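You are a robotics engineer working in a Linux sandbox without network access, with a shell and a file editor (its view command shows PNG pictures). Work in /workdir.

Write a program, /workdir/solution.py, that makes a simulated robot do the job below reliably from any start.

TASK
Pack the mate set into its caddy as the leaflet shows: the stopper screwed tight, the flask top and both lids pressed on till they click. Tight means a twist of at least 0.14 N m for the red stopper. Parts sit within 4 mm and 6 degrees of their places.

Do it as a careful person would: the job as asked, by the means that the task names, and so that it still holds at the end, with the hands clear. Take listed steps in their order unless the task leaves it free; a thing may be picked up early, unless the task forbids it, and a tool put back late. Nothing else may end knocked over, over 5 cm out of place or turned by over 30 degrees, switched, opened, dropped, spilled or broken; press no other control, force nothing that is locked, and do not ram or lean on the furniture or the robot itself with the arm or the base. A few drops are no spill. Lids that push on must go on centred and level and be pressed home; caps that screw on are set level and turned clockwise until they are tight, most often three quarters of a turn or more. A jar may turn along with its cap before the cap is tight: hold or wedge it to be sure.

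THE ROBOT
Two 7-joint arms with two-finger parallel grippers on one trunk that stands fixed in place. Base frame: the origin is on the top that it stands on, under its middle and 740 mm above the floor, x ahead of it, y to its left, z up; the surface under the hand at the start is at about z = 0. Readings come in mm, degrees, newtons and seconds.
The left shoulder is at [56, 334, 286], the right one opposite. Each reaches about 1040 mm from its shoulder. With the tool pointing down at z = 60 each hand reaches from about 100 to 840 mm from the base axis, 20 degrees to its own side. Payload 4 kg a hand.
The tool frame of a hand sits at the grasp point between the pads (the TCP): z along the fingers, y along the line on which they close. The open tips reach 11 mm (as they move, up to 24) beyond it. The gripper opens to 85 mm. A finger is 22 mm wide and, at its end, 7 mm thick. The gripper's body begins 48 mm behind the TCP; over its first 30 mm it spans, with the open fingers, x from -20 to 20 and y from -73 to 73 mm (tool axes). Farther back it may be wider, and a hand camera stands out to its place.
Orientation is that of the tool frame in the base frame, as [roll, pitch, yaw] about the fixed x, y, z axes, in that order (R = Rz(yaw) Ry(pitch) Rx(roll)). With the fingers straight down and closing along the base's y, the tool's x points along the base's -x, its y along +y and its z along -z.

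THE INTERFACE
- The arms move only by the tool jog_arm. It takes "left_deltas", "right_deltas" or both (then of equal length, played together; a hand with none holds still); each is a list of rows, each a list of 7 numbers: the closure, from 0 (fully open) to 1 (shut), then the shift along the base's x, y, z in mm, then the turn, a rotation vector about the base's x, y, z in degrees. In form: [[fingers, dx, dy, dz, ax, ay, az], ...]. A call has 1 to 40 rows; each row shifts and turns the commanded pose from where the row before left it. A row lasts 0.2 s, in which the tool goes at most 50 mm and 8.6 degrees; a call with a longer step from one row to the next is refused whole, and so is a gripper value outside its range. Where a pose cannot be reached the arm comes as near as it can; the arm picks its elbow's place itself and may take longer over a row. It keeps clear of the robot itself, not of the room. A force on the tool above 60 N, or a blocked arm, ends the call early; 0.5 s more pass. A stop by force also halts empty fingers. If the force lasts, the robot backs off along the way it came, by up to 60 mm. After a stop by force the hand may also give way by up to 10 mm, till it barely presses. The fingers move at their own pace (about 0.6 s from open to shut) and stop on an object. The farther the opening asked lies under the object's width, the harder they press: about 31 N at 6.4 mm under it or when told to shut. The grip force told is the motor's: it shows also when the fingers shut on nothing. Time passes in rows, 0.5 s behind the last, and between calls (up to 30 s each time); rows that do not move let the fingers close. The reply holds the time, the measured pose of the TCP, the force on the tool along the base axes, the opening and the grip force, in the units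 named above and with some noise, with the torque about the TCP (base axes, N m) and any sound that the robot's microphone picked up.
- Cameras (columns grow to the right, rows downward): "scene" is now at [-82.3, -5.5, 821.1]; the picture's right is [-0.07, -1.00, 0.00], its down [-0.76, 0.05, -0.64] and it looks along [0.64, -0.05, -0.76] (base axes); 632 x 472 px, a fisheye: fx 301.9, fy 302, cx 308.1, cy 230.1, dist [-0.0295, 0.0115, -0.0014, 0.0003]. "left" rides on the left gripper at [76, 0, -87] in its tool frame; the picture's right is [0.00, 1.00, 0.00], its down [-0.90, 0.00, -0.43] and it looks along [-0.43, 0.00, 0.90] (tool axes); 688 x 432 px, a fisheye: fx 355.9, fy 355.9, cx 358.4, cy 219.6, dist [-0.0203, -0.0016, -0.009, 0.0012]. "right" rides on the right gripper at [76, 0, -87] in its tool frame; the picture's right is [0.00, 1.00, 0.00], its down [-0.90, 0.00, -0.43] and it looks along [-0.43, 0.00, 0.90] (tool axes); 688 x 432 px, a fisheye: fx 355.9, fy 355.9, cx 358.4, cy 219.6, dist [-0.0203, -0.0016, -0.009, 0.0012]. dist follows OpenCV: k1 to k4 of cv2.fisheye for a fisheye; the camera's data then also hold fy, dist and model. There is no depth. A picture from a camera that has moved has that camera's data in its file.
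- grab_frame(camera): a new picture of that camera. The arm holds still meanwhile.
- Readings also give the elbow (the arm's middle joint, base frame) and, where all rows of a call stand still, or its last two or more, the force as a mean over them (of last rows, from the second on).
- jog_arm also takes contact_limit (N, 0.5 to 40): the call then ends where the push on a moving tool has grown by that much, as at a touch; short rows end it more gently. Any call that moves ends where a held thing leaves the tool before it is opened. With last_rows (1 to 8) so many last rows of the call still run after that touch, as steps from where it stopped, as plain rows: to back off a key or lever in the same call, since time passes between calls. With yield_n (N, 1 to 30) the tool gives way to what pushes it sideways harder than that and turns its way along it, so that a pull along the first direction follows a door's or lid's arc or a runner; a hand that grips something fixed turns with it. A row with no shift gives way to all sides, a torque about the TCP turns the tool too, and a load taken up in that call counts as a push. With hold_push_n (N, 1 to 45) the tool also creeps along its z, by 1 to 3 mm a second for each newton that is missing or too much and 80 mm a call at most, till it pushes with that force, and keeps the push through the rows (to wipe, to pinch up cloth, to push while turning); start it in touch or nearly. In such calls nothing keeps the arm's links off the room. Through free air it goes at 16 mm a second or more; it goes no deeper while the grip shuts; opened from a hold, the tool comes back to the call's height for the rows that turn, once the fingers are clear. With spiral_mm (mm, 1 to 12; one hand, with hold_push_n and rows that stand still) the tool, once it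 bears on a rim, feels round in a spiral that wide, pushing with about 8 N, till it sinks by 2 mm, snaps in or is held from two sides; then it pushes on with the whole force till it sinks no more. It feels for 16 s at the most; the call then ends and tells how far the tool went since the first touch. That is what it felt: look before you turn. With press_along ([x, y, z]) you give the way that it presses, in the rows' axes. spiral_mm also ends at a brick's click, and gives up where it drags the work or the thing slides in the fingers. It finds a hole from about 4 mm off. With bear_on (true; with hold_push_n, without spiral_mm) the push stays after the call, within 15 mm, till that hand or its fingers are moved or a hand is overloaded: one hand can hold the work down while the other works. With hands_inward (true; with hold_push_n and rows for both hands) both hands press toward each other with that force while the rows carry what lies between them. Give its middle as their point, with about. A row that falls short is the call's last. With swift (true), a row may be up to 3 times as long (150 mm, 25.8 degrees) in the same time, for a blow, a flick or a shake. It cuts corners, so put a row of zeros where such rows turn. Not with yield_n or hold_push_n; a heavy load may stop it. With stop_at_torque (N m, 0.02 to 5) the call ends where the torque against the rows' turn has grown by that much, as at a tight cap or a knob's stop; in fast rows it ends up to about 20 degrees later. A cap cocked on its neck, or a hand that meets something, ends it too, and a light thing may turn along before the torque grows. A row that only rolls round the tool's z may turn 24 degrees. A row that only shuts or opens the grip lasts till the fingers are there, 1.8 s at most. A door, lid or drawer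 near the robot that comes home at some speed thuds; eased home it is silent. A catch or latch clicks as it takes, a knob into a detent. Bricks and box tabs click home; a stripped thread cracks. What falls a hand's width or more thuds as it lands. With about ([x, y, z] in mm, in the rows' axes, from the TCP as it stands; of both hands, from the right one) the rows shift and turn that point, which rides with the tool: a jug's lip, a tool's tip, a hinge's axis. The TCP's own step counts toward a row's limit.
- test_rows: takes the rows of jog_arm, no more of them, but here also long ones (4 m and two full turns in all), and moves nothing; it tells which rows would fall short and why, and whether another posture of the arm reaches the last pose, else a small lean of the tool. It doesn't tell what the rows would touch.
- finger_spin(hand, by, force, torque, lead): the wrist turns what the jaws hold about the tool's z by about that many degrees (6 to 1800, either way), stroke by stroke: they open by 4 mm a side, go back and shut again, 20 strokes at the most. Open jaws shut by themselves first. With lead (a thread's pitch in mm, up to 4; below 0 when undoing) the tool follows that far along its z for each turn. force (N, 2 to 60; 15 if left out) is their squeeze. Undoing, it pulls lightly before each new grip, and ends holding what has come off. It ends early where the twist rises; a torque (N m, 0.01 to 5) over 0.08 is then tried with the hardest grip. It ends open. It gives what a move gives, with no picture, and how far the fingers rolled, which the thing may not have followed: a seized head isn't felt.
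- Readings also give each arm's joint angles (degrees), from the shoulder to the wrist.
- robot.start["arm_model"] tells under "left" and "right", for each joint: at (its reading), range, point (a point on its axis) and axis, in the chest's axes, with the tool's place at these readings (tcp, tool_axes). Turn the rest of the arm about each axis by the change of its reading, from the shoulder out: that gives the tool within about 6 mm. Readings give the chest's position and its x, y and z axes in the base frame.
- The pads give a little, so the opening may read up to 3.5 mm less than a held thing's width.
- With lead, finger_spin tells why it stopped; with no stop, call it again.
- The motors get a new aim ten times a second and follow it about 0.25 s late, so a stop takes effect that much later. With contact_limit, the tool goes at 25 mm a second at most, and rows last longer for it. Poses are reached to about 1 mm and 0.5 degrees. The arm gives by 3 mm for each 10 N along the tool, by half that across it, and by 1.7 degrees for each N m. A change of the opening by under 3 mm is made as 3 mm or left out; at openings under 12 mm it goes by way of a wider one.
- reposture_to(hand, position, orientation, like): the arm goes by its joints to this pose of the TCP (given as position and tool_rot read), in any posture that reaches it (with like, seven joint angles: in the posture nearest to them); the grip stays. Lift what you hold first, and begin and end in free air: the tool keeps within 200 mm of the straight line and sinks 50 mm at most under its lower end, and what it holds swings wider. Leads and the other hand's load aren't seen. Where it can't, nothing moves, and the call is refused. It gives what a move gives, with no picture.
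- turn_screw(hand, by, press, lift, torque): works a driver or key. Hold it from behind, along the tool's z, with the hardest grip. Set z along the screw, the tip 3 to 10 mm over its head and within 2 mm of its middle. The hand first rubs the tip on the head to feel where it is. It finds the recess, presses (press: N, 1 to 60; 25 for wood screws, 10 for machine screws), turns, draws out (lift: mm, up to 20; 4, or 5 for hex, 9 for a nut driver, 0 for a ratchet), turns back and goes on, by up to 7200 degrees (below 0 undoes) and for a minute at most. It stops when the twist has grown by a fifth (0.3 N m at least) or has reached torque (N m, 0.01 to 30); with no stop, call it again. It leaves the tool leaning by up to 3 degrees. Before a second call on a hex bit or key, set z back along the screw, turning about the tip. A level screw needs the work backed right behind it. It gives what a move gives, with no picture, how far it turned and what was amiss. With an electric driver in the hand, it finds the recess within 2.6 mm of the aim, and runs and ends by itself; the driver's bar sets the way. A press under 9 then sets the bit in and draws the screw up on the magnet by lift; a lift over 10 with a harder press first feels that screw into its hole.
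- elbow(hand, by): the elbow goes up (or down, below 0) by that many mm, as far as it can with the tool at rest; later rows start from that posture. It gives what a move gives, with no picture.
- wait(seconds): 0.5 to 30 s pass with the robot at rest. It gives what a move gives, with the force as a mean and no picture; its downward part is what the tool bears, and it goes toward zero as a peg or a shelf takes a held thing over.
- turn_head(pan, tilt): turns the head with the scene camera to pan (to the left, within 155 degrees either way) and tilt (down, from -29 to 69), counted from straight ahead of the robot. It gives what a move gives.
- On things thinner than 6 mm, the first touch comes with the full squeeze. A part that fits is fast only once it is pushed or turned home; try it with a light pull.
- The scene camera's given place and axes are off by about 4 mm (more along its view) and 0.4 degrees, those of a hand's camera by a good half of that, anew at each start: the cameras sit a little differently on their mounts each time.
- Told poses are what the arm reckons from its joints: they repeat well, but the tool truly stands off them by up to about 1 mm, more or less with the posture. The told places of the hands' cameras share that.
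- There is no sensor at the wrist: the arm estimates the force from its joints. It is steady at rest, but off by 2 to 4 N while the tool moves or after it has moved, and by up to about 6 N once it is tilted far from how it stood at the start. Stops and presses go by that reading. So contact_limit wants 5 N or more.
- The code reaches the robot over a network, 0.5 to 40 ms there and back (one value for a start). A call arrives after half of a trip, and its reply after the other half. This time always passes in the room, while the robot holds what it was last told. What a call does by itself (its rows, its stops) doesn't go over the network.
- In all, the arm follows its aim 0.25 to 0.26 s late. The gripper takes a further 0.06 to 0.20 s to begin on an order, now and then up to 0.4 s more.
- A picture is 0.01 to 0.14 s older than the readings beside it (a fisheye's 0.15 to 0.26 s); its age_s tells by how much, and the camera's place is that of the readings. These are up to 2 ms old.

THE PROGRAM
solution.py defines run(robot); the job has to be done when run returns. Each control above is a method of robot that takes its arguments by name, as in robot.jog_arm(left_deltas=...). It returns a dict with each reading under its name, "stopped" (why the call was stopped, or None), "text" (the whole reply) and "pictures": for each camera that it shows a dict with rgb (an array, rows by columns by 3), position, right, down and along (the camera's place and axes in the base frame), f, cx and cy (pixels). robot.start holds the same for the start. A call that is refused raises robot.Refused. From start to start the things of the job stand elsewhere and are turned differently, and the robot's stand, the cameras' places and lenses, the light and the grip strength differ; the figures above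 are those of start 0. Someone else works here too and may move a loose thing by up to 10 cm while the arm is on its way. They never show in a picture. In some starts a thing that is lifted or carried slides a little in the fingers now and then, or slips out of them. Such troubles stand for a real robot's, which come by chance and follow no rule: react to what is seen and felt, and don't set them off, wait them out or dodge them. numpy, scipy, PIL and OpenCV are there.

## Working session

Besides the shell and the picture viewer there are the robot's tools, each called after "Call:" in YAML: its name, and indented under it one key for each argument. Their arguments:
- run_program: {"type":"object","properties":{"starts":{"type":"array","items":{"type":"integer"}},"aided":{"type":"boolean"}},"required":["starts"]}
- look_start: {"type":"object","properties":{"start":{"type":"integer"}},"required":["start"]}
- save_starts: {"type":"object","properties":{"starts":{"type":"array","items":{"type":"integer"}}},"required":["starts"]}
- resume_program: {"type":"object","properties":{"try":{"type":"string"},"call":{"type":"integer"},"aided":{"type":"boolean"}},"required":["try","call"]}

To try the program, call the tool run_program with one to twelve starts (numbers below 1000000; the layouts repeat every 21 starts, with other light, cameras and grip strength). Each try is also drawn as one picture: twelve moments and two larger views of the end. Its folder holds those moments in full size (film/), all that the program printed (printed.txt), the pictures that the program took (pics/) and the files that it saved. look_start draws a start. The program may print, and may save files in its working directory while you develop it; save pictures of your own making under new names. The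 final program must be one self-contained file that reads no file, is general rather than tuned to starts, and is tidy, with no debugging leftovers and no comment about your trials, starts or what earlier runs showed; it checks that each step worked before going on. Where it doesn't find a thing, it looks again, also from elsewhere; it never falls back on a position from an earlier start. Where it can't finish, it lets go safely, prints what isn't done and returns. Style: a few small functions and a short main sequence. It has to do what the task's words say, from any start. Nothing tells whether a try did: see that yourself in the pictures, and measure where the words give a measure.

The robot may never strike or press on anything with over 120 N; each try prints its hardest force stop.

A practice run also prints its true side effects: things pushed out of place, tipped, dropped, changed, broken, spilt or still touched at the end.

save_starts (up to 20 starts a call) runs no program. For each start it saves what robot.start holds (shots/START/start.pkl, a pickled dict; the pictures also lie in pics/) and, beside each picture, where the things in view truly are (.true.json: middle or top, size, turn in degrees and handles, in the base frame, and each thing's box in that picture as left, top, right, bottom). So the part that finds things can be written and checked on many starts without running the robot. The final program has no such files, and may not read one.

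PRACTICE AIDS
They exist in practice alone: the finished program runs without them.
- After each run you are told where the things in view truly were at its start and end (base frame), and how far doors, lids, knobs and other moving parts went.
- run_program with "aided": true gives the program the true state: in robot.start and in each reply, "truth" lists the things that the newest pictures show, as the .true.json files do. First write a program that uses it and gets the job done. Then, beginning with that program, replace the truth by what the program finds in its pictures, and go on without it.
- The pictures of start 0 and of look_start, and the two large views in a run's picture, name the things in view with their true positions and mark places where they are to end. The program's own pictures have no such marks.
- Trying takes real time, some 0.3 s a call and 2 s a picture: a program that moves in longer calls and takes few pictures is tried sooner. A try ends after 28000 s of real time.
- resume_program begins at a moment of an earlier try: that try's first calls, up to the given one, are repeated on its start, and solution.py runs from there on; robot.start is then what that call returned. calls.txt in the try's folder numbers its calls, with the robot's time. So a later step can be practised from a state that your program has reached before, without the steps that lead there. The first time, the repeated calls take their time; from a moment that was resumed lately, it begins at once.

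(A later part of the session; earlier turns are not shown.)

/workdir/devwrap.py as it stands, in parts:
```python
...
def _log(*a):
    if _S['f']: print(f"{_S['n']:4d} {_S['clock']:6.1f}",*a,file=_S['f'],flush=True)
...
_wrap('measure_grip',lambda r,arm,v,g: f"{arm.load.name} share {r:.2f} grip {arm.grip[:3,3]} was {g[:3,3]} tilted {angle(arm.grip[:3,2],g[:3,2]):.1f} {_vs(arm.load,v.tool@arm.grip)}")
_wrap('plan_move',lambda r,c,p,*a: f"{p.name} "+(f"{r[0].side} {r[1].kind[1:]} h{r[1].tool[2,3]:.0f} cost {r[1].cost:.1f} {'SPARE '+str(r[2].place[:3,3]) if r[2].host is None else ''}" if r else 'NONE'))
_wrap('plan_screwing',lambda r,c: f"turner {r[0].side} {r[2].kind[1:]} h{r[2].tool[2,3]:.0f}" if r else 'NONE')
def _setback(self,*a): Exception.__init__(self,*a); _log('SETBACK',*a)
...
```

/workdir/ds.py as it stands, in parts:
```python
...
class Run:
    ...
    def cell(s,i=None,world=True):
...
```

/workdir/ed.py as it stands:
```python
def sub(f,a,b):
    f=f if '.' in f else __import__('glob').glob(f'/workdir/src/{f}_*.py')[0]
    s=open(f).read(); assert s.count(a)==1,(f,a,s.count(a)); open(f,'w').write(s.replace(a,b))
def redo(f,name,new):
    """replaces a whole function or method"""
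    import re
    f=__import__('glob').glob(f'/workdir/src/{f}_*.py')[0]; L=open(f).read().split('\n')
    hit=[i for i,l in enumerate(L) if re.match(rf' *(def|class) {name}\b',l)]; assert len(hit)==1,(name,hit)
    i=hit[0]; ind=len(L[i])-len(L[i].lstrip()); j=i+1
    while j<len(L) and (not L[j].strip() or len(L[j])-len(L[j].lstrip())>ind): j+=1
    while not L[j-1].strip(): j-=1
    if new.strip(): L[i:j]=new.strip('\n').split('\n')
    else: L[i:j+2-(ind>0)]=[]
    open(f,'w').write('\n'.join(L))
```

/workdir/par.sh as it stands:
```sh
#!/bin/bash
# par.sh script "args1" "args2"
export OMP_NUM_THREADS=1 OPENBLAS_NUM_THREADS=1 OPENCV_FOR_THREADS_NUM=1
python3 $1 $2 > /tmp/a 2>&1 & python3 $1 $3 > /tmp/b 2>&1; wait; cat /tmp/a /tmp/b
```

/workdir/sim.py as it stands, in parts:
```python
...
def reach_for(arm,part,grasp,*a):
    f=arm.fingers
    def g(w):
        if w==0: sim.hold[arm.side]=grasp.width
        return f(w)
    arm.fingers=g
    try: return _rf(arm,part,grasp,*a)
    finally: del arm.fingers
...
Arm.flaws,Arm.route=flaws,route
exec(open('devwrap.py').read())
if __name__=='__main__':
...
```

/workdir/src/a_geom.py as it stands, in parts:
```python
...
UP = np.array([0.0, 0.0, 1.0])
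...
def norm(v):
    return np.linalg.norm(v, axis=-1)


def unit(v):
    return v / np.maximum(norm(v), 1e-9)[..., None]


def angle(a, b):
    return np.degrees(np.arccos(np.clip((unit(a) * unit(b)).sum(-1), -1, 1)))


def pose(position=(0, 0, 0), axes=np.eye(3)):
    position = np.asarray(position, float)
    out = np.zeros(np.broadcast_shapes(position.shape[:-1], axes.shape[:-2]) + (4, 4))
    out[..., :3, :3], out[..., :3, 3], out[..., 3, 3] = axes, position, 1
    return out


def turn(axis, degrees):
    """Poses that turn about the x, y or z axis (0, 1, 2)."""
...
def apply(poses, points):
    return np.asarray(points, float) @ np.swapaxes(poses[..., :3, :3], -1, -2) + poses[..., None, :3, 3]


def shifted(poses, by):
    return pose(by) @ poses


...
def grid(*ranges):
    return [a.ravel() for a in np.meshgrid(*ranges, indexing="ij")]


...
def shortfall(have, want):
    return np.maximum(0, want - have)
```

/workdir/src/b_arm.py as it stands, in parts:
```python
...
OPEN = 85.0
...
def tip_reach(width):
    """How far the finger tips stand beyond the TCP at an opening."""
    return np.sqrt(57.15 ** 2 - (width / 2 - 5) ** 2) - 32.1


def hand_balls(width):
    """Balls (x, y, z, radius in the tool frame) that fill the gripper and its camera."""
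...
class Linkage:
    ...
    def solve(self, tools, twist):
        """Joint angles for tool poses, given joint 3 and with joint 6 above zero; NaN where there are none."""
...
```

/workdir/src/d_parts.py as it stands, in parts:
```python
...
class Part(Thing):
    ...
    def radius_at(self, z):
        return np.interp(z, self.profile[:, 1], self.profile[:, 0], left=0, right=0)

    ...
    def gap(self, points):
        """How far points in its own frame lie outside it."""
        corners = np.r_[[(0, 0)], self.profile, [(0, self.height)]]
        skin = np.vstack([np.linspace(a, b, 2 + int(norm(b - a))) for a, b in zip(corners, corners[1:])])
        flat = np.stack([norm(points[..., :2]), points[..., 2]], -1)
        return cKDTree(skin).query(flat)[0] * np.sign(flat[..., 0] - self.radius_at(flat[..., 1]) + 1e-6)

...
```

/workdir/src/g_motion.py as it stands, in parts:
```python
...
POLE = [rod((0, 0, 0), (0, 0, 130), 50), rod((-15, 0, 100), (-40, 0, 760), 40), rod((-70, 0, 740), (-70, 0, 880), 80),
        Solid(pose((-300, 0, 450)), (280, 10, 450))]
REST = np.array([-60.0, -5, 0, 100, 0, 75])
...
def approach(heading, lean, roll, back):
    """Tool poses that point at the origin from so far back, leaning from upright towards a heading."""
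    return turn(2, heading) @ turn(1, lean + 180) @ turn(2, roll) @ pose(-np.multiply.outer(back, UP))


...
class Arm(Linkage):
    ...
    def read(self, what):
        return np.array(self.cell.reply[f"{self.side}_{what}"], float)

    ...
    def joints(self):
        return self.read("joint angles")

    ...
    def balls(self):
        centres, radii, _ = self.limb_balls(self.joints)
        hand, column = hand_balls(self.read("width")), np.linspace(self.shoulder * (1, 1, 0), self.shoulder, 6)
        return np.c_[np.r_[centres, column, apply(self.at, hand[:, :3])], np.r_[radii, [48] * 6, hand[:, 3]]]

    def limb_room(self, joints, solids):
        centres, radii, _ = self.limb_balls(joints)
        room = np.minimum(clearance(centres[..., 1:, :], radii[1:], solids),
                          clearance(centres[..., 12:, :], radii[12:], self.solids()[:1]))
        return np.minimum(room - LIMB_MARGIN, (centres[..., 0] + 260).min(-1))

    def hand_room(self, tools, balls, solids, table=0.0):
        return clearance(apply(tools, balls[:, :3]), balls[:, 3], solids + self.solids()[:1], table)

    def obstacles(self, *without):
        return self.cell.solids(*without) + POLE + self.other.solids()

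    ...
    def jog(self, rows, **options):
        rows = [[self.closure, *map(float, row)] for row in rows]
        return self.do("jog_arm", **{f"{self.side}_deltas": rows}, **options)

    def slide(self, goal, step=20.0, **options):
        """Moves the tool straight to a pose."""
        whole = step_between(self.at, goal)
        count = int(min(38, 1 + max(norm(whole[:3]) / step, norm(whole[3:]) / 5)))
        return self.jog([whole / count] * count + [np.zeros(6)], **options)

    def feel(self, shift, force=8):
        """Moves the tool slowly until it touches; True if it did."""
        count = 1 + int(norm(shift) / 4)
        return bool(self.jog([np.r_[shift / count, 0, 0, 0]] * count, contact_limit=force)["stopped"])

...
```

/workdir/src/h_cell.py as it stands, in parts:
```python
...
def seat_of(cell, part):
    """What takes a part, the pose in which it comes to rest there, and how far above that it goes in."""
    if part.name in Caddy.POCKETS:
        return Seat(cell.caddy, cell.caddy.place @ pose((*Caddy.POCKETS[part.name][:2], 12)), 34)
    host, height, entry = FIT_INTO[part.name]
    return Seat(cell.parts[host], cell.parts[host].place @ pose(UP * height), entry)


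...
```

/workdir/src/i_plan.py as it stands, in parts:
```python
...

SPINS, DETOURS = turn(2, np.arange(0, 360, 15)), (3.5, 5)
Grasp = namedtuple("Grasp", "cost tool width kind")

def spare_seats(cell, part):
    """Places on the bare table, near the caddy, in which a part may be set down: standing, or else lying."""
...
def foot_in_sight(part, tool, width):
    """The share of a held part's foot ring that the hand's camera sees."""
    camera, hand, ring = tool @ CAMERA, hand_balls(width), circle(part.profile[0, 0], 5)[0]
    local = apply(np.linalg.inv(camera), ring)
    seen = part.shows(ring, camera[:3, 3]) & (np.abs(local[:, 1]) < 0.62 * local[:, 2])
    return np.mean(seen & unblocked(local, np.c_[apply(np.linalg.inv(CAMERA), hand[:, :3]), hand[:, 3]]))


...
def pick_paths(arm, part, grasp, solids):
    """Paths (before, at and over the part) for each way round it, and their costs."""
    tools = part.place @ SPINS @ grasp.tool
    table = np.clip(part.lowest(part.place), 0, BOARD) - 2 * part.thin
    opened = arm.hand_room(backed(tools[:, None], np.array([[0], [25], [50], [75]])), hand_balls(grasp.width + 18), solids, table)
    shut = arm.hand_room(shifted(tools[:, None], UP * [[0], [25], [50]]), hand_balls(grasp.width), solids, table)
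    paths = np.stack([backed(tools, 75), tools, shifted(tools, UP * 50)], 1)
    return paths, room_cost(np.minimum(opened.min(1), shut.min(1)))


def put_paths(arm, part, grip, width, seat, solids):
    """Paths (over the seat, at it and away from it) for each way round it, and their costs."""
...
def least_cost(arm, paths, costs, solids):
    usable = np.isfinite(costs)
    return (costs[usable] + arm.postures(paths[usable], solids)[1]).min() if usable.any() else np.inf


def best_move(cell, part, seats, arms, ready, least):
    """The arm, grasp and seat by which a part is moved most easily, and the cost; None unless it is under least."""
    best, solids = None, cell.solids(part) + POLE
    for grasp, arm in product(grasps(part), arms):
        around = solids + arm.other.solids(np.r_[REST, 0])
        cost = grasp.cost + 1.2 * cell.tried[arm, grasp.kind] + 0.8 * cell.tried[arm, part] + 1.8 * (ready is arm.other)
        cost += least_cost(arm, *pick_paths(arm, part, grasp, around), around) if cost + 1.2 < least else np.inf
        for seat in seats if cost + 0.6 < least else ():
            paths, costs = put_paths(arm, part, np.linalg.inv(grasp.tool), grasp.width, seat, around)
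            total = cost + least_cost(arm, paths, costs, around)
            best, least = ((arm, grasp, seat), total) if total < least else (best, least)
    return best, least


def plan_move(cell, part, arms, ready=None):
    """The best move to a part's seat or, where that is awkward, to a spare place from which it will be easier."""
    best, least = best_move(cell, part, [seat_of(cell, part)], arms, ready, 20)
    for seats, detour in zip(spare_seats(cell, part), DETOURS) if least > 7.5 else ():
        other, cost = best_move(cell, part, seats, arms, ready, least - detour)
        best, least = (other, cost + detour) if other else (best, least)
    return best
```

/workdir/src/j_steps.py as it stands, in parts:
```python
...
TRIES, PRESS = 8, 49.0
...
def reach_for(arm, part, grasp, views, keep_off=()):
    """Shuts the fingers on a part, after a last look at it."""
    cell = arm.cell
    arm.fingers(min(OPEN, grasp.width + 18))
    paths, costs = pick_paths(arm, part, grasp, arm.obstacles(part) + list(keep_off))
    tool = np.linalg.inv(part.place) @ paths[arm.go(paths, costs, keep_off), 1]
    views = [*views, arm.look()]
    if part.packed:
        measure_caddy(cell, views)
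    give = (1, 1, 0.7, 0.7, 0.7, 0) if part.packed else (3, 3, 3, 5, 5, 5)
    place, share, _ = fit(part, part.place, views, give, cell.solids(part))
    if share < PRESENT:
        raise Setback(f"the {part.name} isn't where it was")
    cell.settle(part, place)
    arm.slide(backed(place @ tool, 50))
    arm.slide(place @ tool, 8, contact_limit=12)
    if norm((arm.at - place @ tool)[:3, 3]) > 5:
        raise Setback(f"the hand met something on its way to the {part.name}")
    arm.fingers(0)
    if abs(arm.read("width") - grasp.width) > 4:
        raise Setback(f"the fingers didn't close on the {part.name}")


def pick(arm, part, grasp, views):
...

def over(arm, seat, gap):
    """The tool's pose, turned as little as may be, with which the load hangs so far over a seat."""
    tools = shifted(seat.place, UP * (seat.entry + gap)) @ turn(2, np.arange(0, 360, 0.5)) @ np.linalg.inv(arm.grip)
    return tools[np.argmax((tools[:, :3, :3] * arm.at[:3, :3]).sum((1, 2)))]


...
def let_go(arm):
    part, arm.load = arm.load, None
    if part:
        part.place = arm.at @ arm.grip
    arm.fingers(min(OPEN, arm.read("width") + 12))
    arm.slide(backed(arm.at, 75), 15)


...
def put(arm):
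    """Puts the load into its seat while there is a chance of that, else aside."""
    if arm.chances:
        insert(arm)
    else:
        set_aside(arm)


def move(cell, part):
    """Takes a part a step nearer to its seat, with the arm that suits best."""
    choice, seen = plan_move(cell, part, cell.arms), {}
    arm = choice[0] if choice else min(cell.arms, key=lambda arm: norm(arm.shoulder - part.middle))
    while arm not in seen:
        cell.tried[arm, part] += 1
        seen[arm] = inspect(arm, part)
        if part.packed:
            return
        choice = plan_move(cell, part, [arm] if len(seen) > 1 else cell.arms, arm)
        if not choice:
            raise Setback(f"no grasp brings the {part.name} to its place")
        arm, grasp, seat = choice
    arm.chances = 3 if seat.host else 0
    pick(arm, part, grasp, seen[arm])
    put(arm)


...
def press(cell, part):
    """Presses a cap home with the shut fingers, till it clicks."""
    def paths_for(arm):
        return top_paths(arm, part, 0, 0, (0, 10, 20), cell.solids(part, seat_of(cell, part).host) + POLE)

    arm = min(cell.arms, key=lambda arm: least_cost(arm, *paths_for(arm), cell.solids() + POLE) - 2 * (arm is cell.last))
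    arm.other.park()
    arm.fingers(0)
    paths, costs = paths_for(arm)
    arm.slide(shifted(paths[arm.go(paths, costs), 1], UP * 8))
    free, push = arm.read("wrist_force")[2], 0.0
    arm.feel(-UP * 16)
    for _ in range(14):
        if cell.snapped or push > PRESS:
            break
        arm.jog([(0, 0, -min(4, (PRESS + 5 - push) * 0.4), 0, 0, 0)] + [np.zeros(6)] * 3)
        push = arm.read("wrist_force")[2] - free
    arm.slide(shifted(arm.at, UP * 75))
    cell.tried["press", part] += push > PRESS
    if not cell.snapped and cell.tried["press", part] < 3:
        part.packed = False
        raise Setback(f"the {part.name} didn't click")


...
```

```bash
cd /workdir; for n in 16 17 18 19; do cp runs/025_start$n/world.pkl data/world_$n.pkl; done; cp runs/025_start10/world.pkl data/world_10.pkl
cat > /tmp/e.py <<'E'
exec(open('/workdir/ed.py').read())
sub('i','Grasp = namedtuple("Grasp", "cost tool width kind")','Grasp = namedtuple("Grasp", "cost tool width kind play", defaults=[18])')
redo('i','grasps','''
def holds(part, bands, depths, leans):
    """Ways to shut the fingers across a part between pairs of heights, in its own frame."""
    for low, high in bands:
        width = 2 * part.radius_at((low + high) / 2 + 1)
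        tip, hand = tip_reach(width), hand_balls(width + 2)
        heights = np.linspace(low + 5, high - 3, 3 + int((high - low) / 18))
        height, depth, lean, roll = grid(heights, depths, leans, (0, 180))
        tools = pose(np.outer(height, UP)) @ approach(0, lean, roll, tip - depth)
        line = apply(np.linalg.inv(tools), np.outer(np.linspace(low, high, 90), UP))
        on_pads = (np.abs(line[..., 0]) < 10.5) & (np.abs(line[..., 2] - tip + 19) < 18.5)
        contact = on_pads.mean(1) * (high - low)
        deepest = np.where(on_pads, tip - line[..., 2], 0).max(1)
        gaps = part.gap(apply(tools, hand[:, :3])) - hand[:, 3]
        cost = 14 / (contact + 1) + shortfall(deepest, 12) / 5 + shortfall(gaps[:, hand[:, 2] < -45].min(1), 8) / 4
        usable = (contact > 6) & (deepest > width / 7) & (gaps.min(1) > 0.4) & ((lean > 0) | (roll == 0))
        for k in np.flatnonzero(usable):
            yield Grasp(cost[k], tools[k], width, (part.name, lean[k], roll[k])), height[k], lean[k]


def grasps(part, leans=(0, 12, 25, 37, 50, 62, 75, 88)):
    """Ways to hold a part so that it can be carried and seated, the best first."""
    heaviness = np.sin(np.radians(max(angle(part.place[:3, 2], UP), 10))) * part.radius / 500
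    found = [grasp._replace(cost=grasp.cost + lean / 35 + abs(height - part.height / 2) * heaviness
                            + 4 * shortfall(foot_in_sight(part, grasp.tool, grasp.width), 0.3))
             for grasp, height, lean in holds(part, part.bands, (4, 10, 17), leans)]
    return sorted(found, key=lambda grasp: grasp.cost)


def nips(part):
    """Ways to take a part only to draw it over the table: by any straight stretch of it, or end to end."""
    stretches = [(a[1], b[1]) for a, b in zip(part.profile, part.profile[1:]) if abs(b[0] - a[0]) < 1 and b[1] - a[1] > 9]
    found = [grasp for grasp, _, _ in holds(part, stretches, (7, 11), (50, 70, 90, 110, 130))]
    back = tip_reach(part.height) + part.profile[[0, -1], 0].min() - 16
    found += [Grasp(1.0, pose(UP * part.height / 2) @ approach(0, 90, roll, back), part.height, (part.name, 90, roll))
              for roll in (90, 270) if part.height < OPEN - 20]
    found = [grasp._replace(tool=turn(2, spin) @ grasp.tool, play=12) for grasp in found for spin in (0, 5, 10)]
    return sorted(found, key=lambda grasp: grasp.cost)
''')
sub('i','hand_balls(grasp.width + 18)','hand_balls(grasp.width + grasp.play)')
sub('j','min(OPEN, grasp.width + 18)','min(OPEN, grasp.width + grasp.play)')
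redo('i','best_move','''
def best_move(cell, part, seats, arms, ready, least):
    """The arm, grasp and seat by which a part is moved most easily, and the cost; None unless it is under least.

    Without seats, the part is only to be nipped and drawn nearer.
    """
    best, solids = None, cell.solids(part) + POLE
    for grasp, arm in product(nips(part) if seats is None else grasps(part), arms):
        around = solids + arm.other.solids(np.r_[REST, 0])
        cost = grasp.cost + 1.2 * cell.tried[arm, grasp.kind] + 0.8 * cell.tried[arm, part] + 1.8 * (ready is arm.other)
        cost += least_cost(arm, *pick_paths(arm, part, grasp, around), around) if cost + 1.2 < least else np.inf
        for seat in (seats or [None] * (seats is None)) if cost + 0.6 < least else ():
            putting = seat and put_paths(arm, part, np.linalg.inv(grasp.tool), grasp.width, seat, around)
            total = cost + (least_cost(arm, *putting, around) if seat else 0)
            best, least = ((arm, grasp, seat), total) if total < least else (best, least)
    return best, least
''')
redo('i','plan_move','''
def plan_move(cell, part, arms, ready=None):
    """The best move to a part's seat or, where that is awkward, to a place from which it will be easier."""
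    best, least = best_move(cell, part, [seat_of(cell, part)], arms, ready, 20)
    far = min(norm(part.middle - arm.shoulder) for arm in cell.arms) > 800
    for seats, detour in zip((*spare_seats(cell, part), None), DETOURS[:2 + far]) if least > 7.5 else ():
        other, cost = best_move(cell, part, seats, arms, ready, least - detour)
        best, least = (other, cost + detour) if other else (best, least)
    _log('COST', least)
    return best
''')
sub('i','(3.5, 5)\n','(3.5, 5, 7)\n')
sub('j','''def over(arm, seat, gap):''','''def draw_nearer(arm, part, grasp, views):
    """Nips a part that lies too far off for a sound grip, and draws it over the table where there is room."""
    arm.cell.tried[arm, grasp.kind] += 1
    reach_for(arm, part, grasp, views)
    grip, solids = np.linalg.inv(arm.at) @ part.place, arm.obstacles(part)
    arm.slide(shifted(arm.at, UP * 12), 6)
    heading, length = grid(range(-60, 61, 15), (40, 70, 100))
    pulls = turn(2, heading)[:, :3, :3] @ unit((arm.shoulder - part.middle) * (1, 1, 0)) * length[:, None]
    tools = shifted(arm.at, pulls[:, None] * np.linspace(0.2, 1, 5)[:, None])
    room = arm.hand_room(tools, np.r_[hand_balls(grasp.width + grasp.play), part.balls(grip)], solids, -100).min(1)
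    room = np.minimum(room, arm.limb_room(arm.solve(tools, arm.joints[2]), solids).min(1))
    gain = np.where(room > 5, length * np.cos(np.radians(heading)) - 3 * shortfall(room, 20), -np.inf)
    if np.isfinite(gain).any():
        arm.slide(tools[gain.argmax(), -1], 8, contact_limit=10)
    arm.feel(-UP * 11, 6)
    part.place = arm.at @ grip
    let_go(arm)


def over(arm, seat, gap):''')
sub('j','''    arm.chances = 3 if seat.host else 0
    pick(arm, part, grasp, seen[arm])
    put(arm)
''','''    if seat:
        arm.chances = 3 if seat.host else 0
        pick(arm, part, grasp, seen[arm])
        put(arm)
    else:
        draw_nearer(arm, part, grasp, seen[arm])
''')
sub('devwrap.py',"""{'SPARE '+str(r[2].place[:3,3]) if r[2].host is None else ''}""","""{'DRAW' if r[2] is None else 'SPARE '+str(r[2].place[:3,3]) if r[2].host is None else ''}""")
E
python /tmp/e.py; cat build.sh; cat lib.py | head -20; ./build.sh; time ./par.sh sim.py "10 2" "19 17"; for n in 10 19 2 17; do echo == $n; grep -E "plan_move|COST|SETBACK|OUT OF|draw_n" runs/sim$n/log.txt | head -24 | cut -c1-170; done
```

```text
#!/bin/bash
# build.sh [final]: solution.py from src (with the logging wrapper unless final)
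cd /workdir; cat src/*.py > solution.py; [ "$1" = final ] || cat devwrap.py >> solution.py; python3 -m py_compile solution.py && wc -l solution.py
# loads the solution's sources for offline tests
import glob,pickle,sys,time,json
for _f in sorted(glob.glob('/workdir/src/*.py')): exec(compile(open(_f).read(),_f,'exec'))
np.set_printoptions(precision=1,suppress=True,linewidth=200)
NAMES={'flask':'blue flask','stopper':'red stopper','flask top':'flask top','green tin':'green yerba tin','white tin':'white sugar tin','green lid':'green tin lid','white lid':'white tin lid','gourd':'small gourd','straw':'metal straw','brush':'straw brush','caddy':'mate caddy','leaflet':'mate set leaflet'}
def tile(ims,cols):
    h=max(i.shape[0] for i in ims); w=max(i.shape[1] for i in ims)
    W=np.zeros((h*((len(ims)+cols-1)//cols),w*cols,3),np.uint8)
    for k,i in enumerate(ims): W[h*(k//cols):h*(k//cols)+i.shape[0],w*(k%cols):w*(k%cols)+i.shape[1]]=i
    return W
def save(f,im): cv2.imwrite('/workdir/v/'+f+'.png',np.ascontiguousarray(im[...,::-1]))
def load(n):
    S=pickle.load(open(f'/workdir/data/survey_{n}.pkl','rb'))
    for s in S: s['pic']['rgb']=cv2.imdecode(s['pic']['rgb'],1)
    return S
1764 solution.py
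/workdir/src/b_arm.py:12: RuntimeWarning: invalid value encountered in sqrt
  return np.sqrt(57.15 ** 2 - (width / 2 - 5) ** 2) - 32.1
== 10
The mate set is packed.
clock 878 real 68 cpu 65 calls 477 pics 90 MB 134
== 2
The mate set is packed.
clock 878 real 62 cpu 126 calls 484 pics 91 MB 140
== 19
The mate set is packed.
clock 942 real 58 cpu 55 calls 496 pics 90 MB 134
short 1
== 17
The mate set is packed.
clock 851 real 41 cpu 94 calls 477 pics 92 MB 143
short 1
== 10
  70  149.6 COST 11.813674378366933
  70  149.6   plan_move flask right (np.int64(50), np.int64(0)) h172 cost 1.6 DRAW (17.0s)
  77  158.8 COST 12.527833613127182
  77  158.8   plan_move flask right (np.int64(50), np.int64(0)) h172 cost 1.6 DRAW (17.3s)
  81  167.6 wait draw_nearer>reach_for>reach_for>look 
  82  167.6 grab_f draw_nearer>reach_for>reach_for>look right
  83  168.7 jog_ar draw_nearer>reach_for>reach_for>slide r p[ 892.5 -158.9   70.9] F[0. 0. 0.] w50.0
  84  170.8 jog_ar draw_nearer>reach_for>reach_for>slide r p[ 915.6 -126.9   40.2] F[0. 0. 0.] w50.0
  86  173.2 jog_ar pack>move>draw_nearer>slide r p[ 915.6 -126.9   52.2] F[0. 0. 0.] w38.0
  87  176.5 jog_ar pack>move>draw_nearer>slide r p[ 820.9 -159.1   60.2] F[0. 0. 0.] w38.0
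  88  177.6 jog_ar pack>move>draw_nearer>feel r p[ 820.9 -159.1   64.2] F[0. 0. 0.] w38.0
  89  178.7 jog_ar move>draw_nearer>let_go>fingers r p[ 820.9 -159.1   64.2] F[0. 0. 0.] w50.0
  90  180.4 jog_ar move>draw_nearer>let_go>slide r p[ 786.3 -207.1  110.3] F[0. 0. 0.] w50.0
  90  180.4 COST 4.7968908117793
  90  180.4   plan_move flask right (np.int64(50), np.int64(180)) h95 cost 2.6  (0.4s)
  98  196.6 COST 5.297350121041562
  98  196.6   plan_move flask right (np.int64(50), np.int64(180)) h91 cost 2.6  (0.3s)
 129  250.4 COST 4.526126214330695
 129  250.4   plan_move stopper left (np.int64(25), np.int64(180)) h40 cost 2.8  (1.2s)
 141  278.7 COST 5.067324010945498
 141  278.7   plan_move stopper left (np.int64(25), np.int64(180)) h40 cost 2.8  (0.8s)
 188  444.1 COST 2.6282008320580763
 188  444.1   plan_move flask top left (np.int64(12), np.int64(180)) h47 cost 1.1  (1.1s)
 202  478.8 COST 2.84433379899462
== 19
   1    0.0 OUT OF REACH [106.1 -36.9  73.3 100.1  35.1  91.5 144.3] [  57.3    5.8   73.3  100.1   -5.9   78.1 -163.1]
  75  169.2 COST 5.645705262596735
  75  169.2   plan_move flask right (np.int64(50), np.int64(180)) h95 cost 2.6  (1.1s)
  83  185.0 COST 6.236839817240539
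  83  185.0   plan_move flask right (np.int64(50), np.int64(180)) h95 cost 2.6  (0.7s)
 110  222.4 COST 10.386217709297522
 110  222.4   plan_move stopper left (90, 90) h15 cost 1.0 DRAW (6.8s)
 122  251.8 COST 10.552273129105423
 122  251.8   plan_move stopper left (90, 90) h15 cost 1.0 DRAW (5.8s)
 125  257.9 wait draw_nearer>reach_for>reach_for>look 
 126  257.9 grab_f draw_nearer>reach_for>reach_for>look left
 127  259.0 jog_ar draw_nearer>reach_for>reach_for>slide l p[879.9 350.3  77.5] F[ 0.   0.1 -0.1] w41.00000000000001
 128  261.1 jog_ar draw_nearer>reach_for>reach_for>slide l p[907.1 343.4  36.1] F[ 0.   0.1 -0.1] w41.00000000000001
 130  263.5 jog_ar pack>move>draw_nearer>slide l p[907.1 343.4  48.1] F[ 0.   0.1 -0.1] w29.0
 131  266.8 jog_ar pack>move>draw_nearer>slide l p[819.9 392.3  56.1] F[ 0.   0.1 -0.1] w29.0
 132  267.9 jog_ar pack>move>draw_nearer>feel l p[819.9 392.3  60.1] F[ 0.   0.1 -0.1] w29.0
 133  269.0 jog_ar move>draw_nearer>let_go>fingers l p[819.9 392.3  60.1] F[ 0.   0.1 -0.1] w41.00000000000001
 134  270.7 jog_ar move>draw_nearer>let_go>slide l p[779.  402.6 122.2] F[ 0.   0.1 -0.1] w41.00000000000001
 134  270.7 COST 6.776750561403141
 134  270.7   plan_move stopper left (np.int64(75), np.int64(180)) h30 cost 3.7  (1.9s)
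 142  285.3 COST 7.735480982164295
 142  285.3   plan_move stopper left (np.int64(75), np.int64(180)) h30 cost 3.7  (2.3s)
 195  468.3 COST 2.6116040024513087
 195  468.3   plan_move flask top left (np.int64(12), np.int64(0)) h47 cost 1.0  (1.1s)
== 2
  66  140.1 COST 2.8026697915368697
  66  140.1   plan_move flask right (np.int64(50), np.int64(180)) h78 cost 2.3  (0.3s)
  73  150.9 COST 4.097893041351792
  73  150.9   plan_move flask right (np.int64(50), np.int64(180)) h78 cost 2.3  (0.3s)
  99  186.1 COST 3.588866248513646
  99  186.1   plan_move stopper left (np.int64(0), np.int64(0)) h40 cost 2.3  (0.7s)
 109  209.9 COST 4.058809279240705
 109  209.9   plan_move stopper left (np.int64(0), np.int64(0)) h38 cost 2.2  (0.5s)
 156  372.2 COST 4.380372430588438
 156  372.2   plan_move flask top left (np.int64(50), np.int64(180)) h45 cost 2.1  (2.3s)
 169  403.6 COST 4.482442589259544
 169  403.6   plan_move flask top left (np.int64(50), np.int64(180)) h45 cost 2.1  (1.4s)
 199  444.2 COST 9.646739589313693
 199  444.2   plan_move white tin left (np.int64(50), np.int64(180)) h73 cost 2.9  (8.5s)
 208  460.8 COST 10.493684319725569
 208  460.8   plan_move white tin left (np.int64(50), np.int64(180)) h73 cost 2.9  (7.4s)
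 242  523.8 COST 3.1011613975686276
 242  523.8   plan_move green tin left (np.int64(25), np.int64(180)) h80 cost 1.4  (2.2s)
 250  535.1 COST 3.423879628622443
 250  535.1   plan_move green tin left (np.int64(25), np.int64(180)) h80 cost 1.4  (1.1s)
 275  566.1 COST 6.66931264795819
 275  566.1   plan_move green lid left (np.int64(37), np.int64(180)) h40 cost 3.9  (2.2s)
 284  581.7 COST 7.748951985606151
 284  581.7   plan_move green lid left (np.int64(37), np.int64(180)) h40 cost 3.9  (2.9s)
== 17
   1    0.0 OUT OF REACH [120.7 -42.3  73.8  94.1  40.7  97.7 134.3] [  56.5   14.2   73.8   94.1  -13.7   82.1 -161.3]
  67  137.3 COST 3.859238091798062
  67  137.3   plan_move flask left (np.int64(50), np.int64(180)) h78 cost 2.3  (0.6s)
  78  160.2 COST 3.7566256481463394
  78  160.2   plan_move flask left (np.int64(50), np.int64(180)) h78 cost 2.3  (0.3s)
 102  188.9 COST 3.4497433006571505
 102  188.9   plan_move stopper left (np.int64(0), np.int64(0)) h40 cost 2.3  (0.6s)
 110  204.8 COST 4.151776014688429
 110  204.8   plan_move stopper left (np.int64(0), np.int64(0)) h38 cost 2.2  (0.5s)
 156  365.1 COST 5.152021420289841
 156  365.1   plan_move flask top left (np.int64(62), np.int64(0)) h44 cost 2.5  (3.0s)
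 170  400.3 COST 5.357044062514047
 170  400.3   plan_move flask top left (np.int64(62), np.int64(0)) h40 cost 2.5  (2.3s)
 201  444.4 COST 1.578619139293411
 201  444.4   plan_move white tin left (np.int64(0), np.int64(0)) h69 cost 1.0  (0.8s)
 210  461.7 COST 2.8099837143079656
 210  461.7   plan_move white tin left (np.int64(12), np.int64(180)) h69 cost 0.9  (0.7s)
 234  489.4 COST 1.717362167921724
 234  489.4   plan_move green tin left (np.int64(25), np.int64(180)) h70 cost 1.2  (1.1s)
 244  508.0 COST 3.2545397322468563
 244  508.0   plan_move green tin left (np.int64(25), np.int64(180)) h70 cost 1.2  (1.0s)
 269  544.2 COST 6.463223446283287
 269  544.2   plan_move green lid right (np.int64(0), np.int64(0)) h40 cost 1.3 SPARE [366. 136.   0.] (3.2s)
 283  576.6 COST 5.928728079146305
real	2m10.519s
user	3m39.321s
sys	0m0.491s
```

```bash
cd /workdir; cat > /tmp/e.py <<'E'
exec(open('/workdir/ed.py').read())
sub('i','''    back = tip_reach(part.height) + part.profile[[0, -1], 0].min() - 16
    found += [Grasp(1.0, pose(UP * part.height / 2) @ approach(0, 90, roll, back), part.height, (part.name, 90, roll))
              for roll in (90, 270) if part.height < OPEN - 20]
''','''    for roll in (90, 270) if part.height < OPEN - 20 else ():
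        tool = approach(0, 90, roll, tip_reach(part.height) + part.profile[[0, -1], 0].min() - 16)
        found.append(Grasp(1.0, shifted(tool, UP * part.height / 2), part.height, (part.name, 90, roll)))
''')
sub('i',"    _log('COST', least)\n","")
sub('j','''        if cell.snapped or push > PRESS:
            break
        arm.jog([(0, 0, -min(4, (PRESS + 5 - push) * 0.4), 0, 0, 0)] + [np.zeros(6)] * 3)
''','''        missing = (PRESS / 2 if cell.snapped else PRESS) - push
        if missing < 0:
            break
        arm.jog([(0, 0, -min(4, (missing + 5) * 0.4), 0, 0, 0)] + [np.zeros(6)] * 3)
''')
sub('devwrap.py',"{r[1].kind[1:]} h{r[1].tool[2,3]:.0f} cost","{tuple(map(int,r[1].kind[1:]))} h{r[1].tool[2,3]:.0f} cost")
sub('devwrap.py',"{r[2].kind[1:]} h","{tuple(map(int,r[2].kind[1:]))} h")
E
python /tmp/e.py; ./build.sh; ./par.sh sim.py "19" "18"; cat ev.sh; grep -A14 "press>" runs/025_start14/log.txt | grep -E "press" | cut -c1-140 | tail -30
```

```text
1764 solution.py
== 19
The mate set is packed.
clock 996 real 56 cpu 54 calls 538 pics 90 MB 134
short 1
== 18
The mate set is packed.
clock 845 real 30 cpu 29 calls 494 pics 88 MB 143
#!/bin/bash
# ev.sh RUN [from [to]] : events only
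./lg.sh "$@" | grep -v -E "^ *([0-9]+ +)?[0-9]+ [0-9.]+ (repost|jog_ar|turn_h)" | sed -E 's/np.int64//g; s/\([0-9.]+s\)//' | awk '/ search /{s=1} / identify |SETBACK|plan_/{s=0} !(s && / fit /)'
 190  431.2 jog_ar pack>press>fingers l p[641.3 281.  269.4] F[-2.6  0.4  0.9] w0.0
 191  432.6 repost press>go>travel>hop l p[642.  281.2 291.4] F[-1.3 -0.3  0.5] w0.0 q[  5  40   0  52   0  89 -35]
 192  434.0 jog_ar pack>press>slide l p[642.2 281.1 240.2] F[-0.6 -1.   0.8] w0.0
 193  435.7 jog_ar pack>press>feel l p[642.2 281.1 230.1] F[-1.5 -0.7  3.1] w0.0 STOP stopped in row 5 (left hand): the force on the tool ch
 194  437.0 jog_ar pack>press l p[642.2 281.  230. ] F[-2.3 -0.6  8.1] w0.0
 195  438.4 jog_ar pack>press l p[642.5 280.9 229.9] F[-3.2 -0.5 13.4] w0.0
 196  439.7 jog_ar pack>press l p[643.  281.  228.9] F[-4.2 -0.8 17.9] w0.0 HEARD snap
 197  441.2 jog_ar pack>press>slide l p[642.2 280.8 292.9] F[ 0.6 -1.8  0.4] w0.0
 320  640.0 jog_ar pack>press>fingers l p[553.3 282.2 223.9] F[-0.4 -0.5  0.5] w0.0
 321  641.5 repost press>go>travel>hop l p[569.4 277.8 214.5] F[0.  0.1 1. ] w0.0 q[ 5 32  0 81  0 68 24]
 322  642.8 jog_ar pack>press>slide l p[570.4 277.  163.7] F[-0.4 -0.6 -0.4] w0.0
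 323  644.5 jog_ar pack>press>feel l p[570.5 276.6 155. ] F[-0.8 -0.4  0.4] w0.0 STOP stopped in row 5 (left hand): the force on the tool ch
 324  645.9 jog_ar pack>press l p[571.  276.5 154.9] F[-1.3 -0.9  5.9] w0.0
 325  647.1 jog_ar pack>press l p[571.9 276.8 155. ] F[-0.9 -1.9 14.2] w0.0
 326  648.5 jog_ar pack>press l p[572.1 276.7 153.8] F[-3.8 -1.4 18.8] w0.0 HEARD snap
 327  650.0 jog_ar pack>press>slide l p[570.4 276.7 218.5] F[-1.1 -0.5 -3.2] w0.0
 360  695.8 jog_ar pack>press>fingers l p[505.  278.3 205.8] F[ 0.  -0.9  2.1] w0.0
 361  697.2 repost press>go>travel>hop l p[504.  273.8 199.9] F[ 1.  -1.2  1.1] w0.0 q[  7  25   0  95   0  60 -67]
 362  698.5 jog_ar pack>press>slide l p[503.  274.6 148.3] F[-0.6 -1.7  0.5] w0.0
 363  700.1 jog_ar pack>press>feel l p[503.8 274.1 140.2] F[ 0.1 -1.3  1.5] w0.0 STOP stopped in row 5 (left hand): the force on the tool ch
 364  701.7 jog_ar pack>press>slide l p[503.6 274.4 215.2] F[-0.3 -0.4  0. ] w0.0
```

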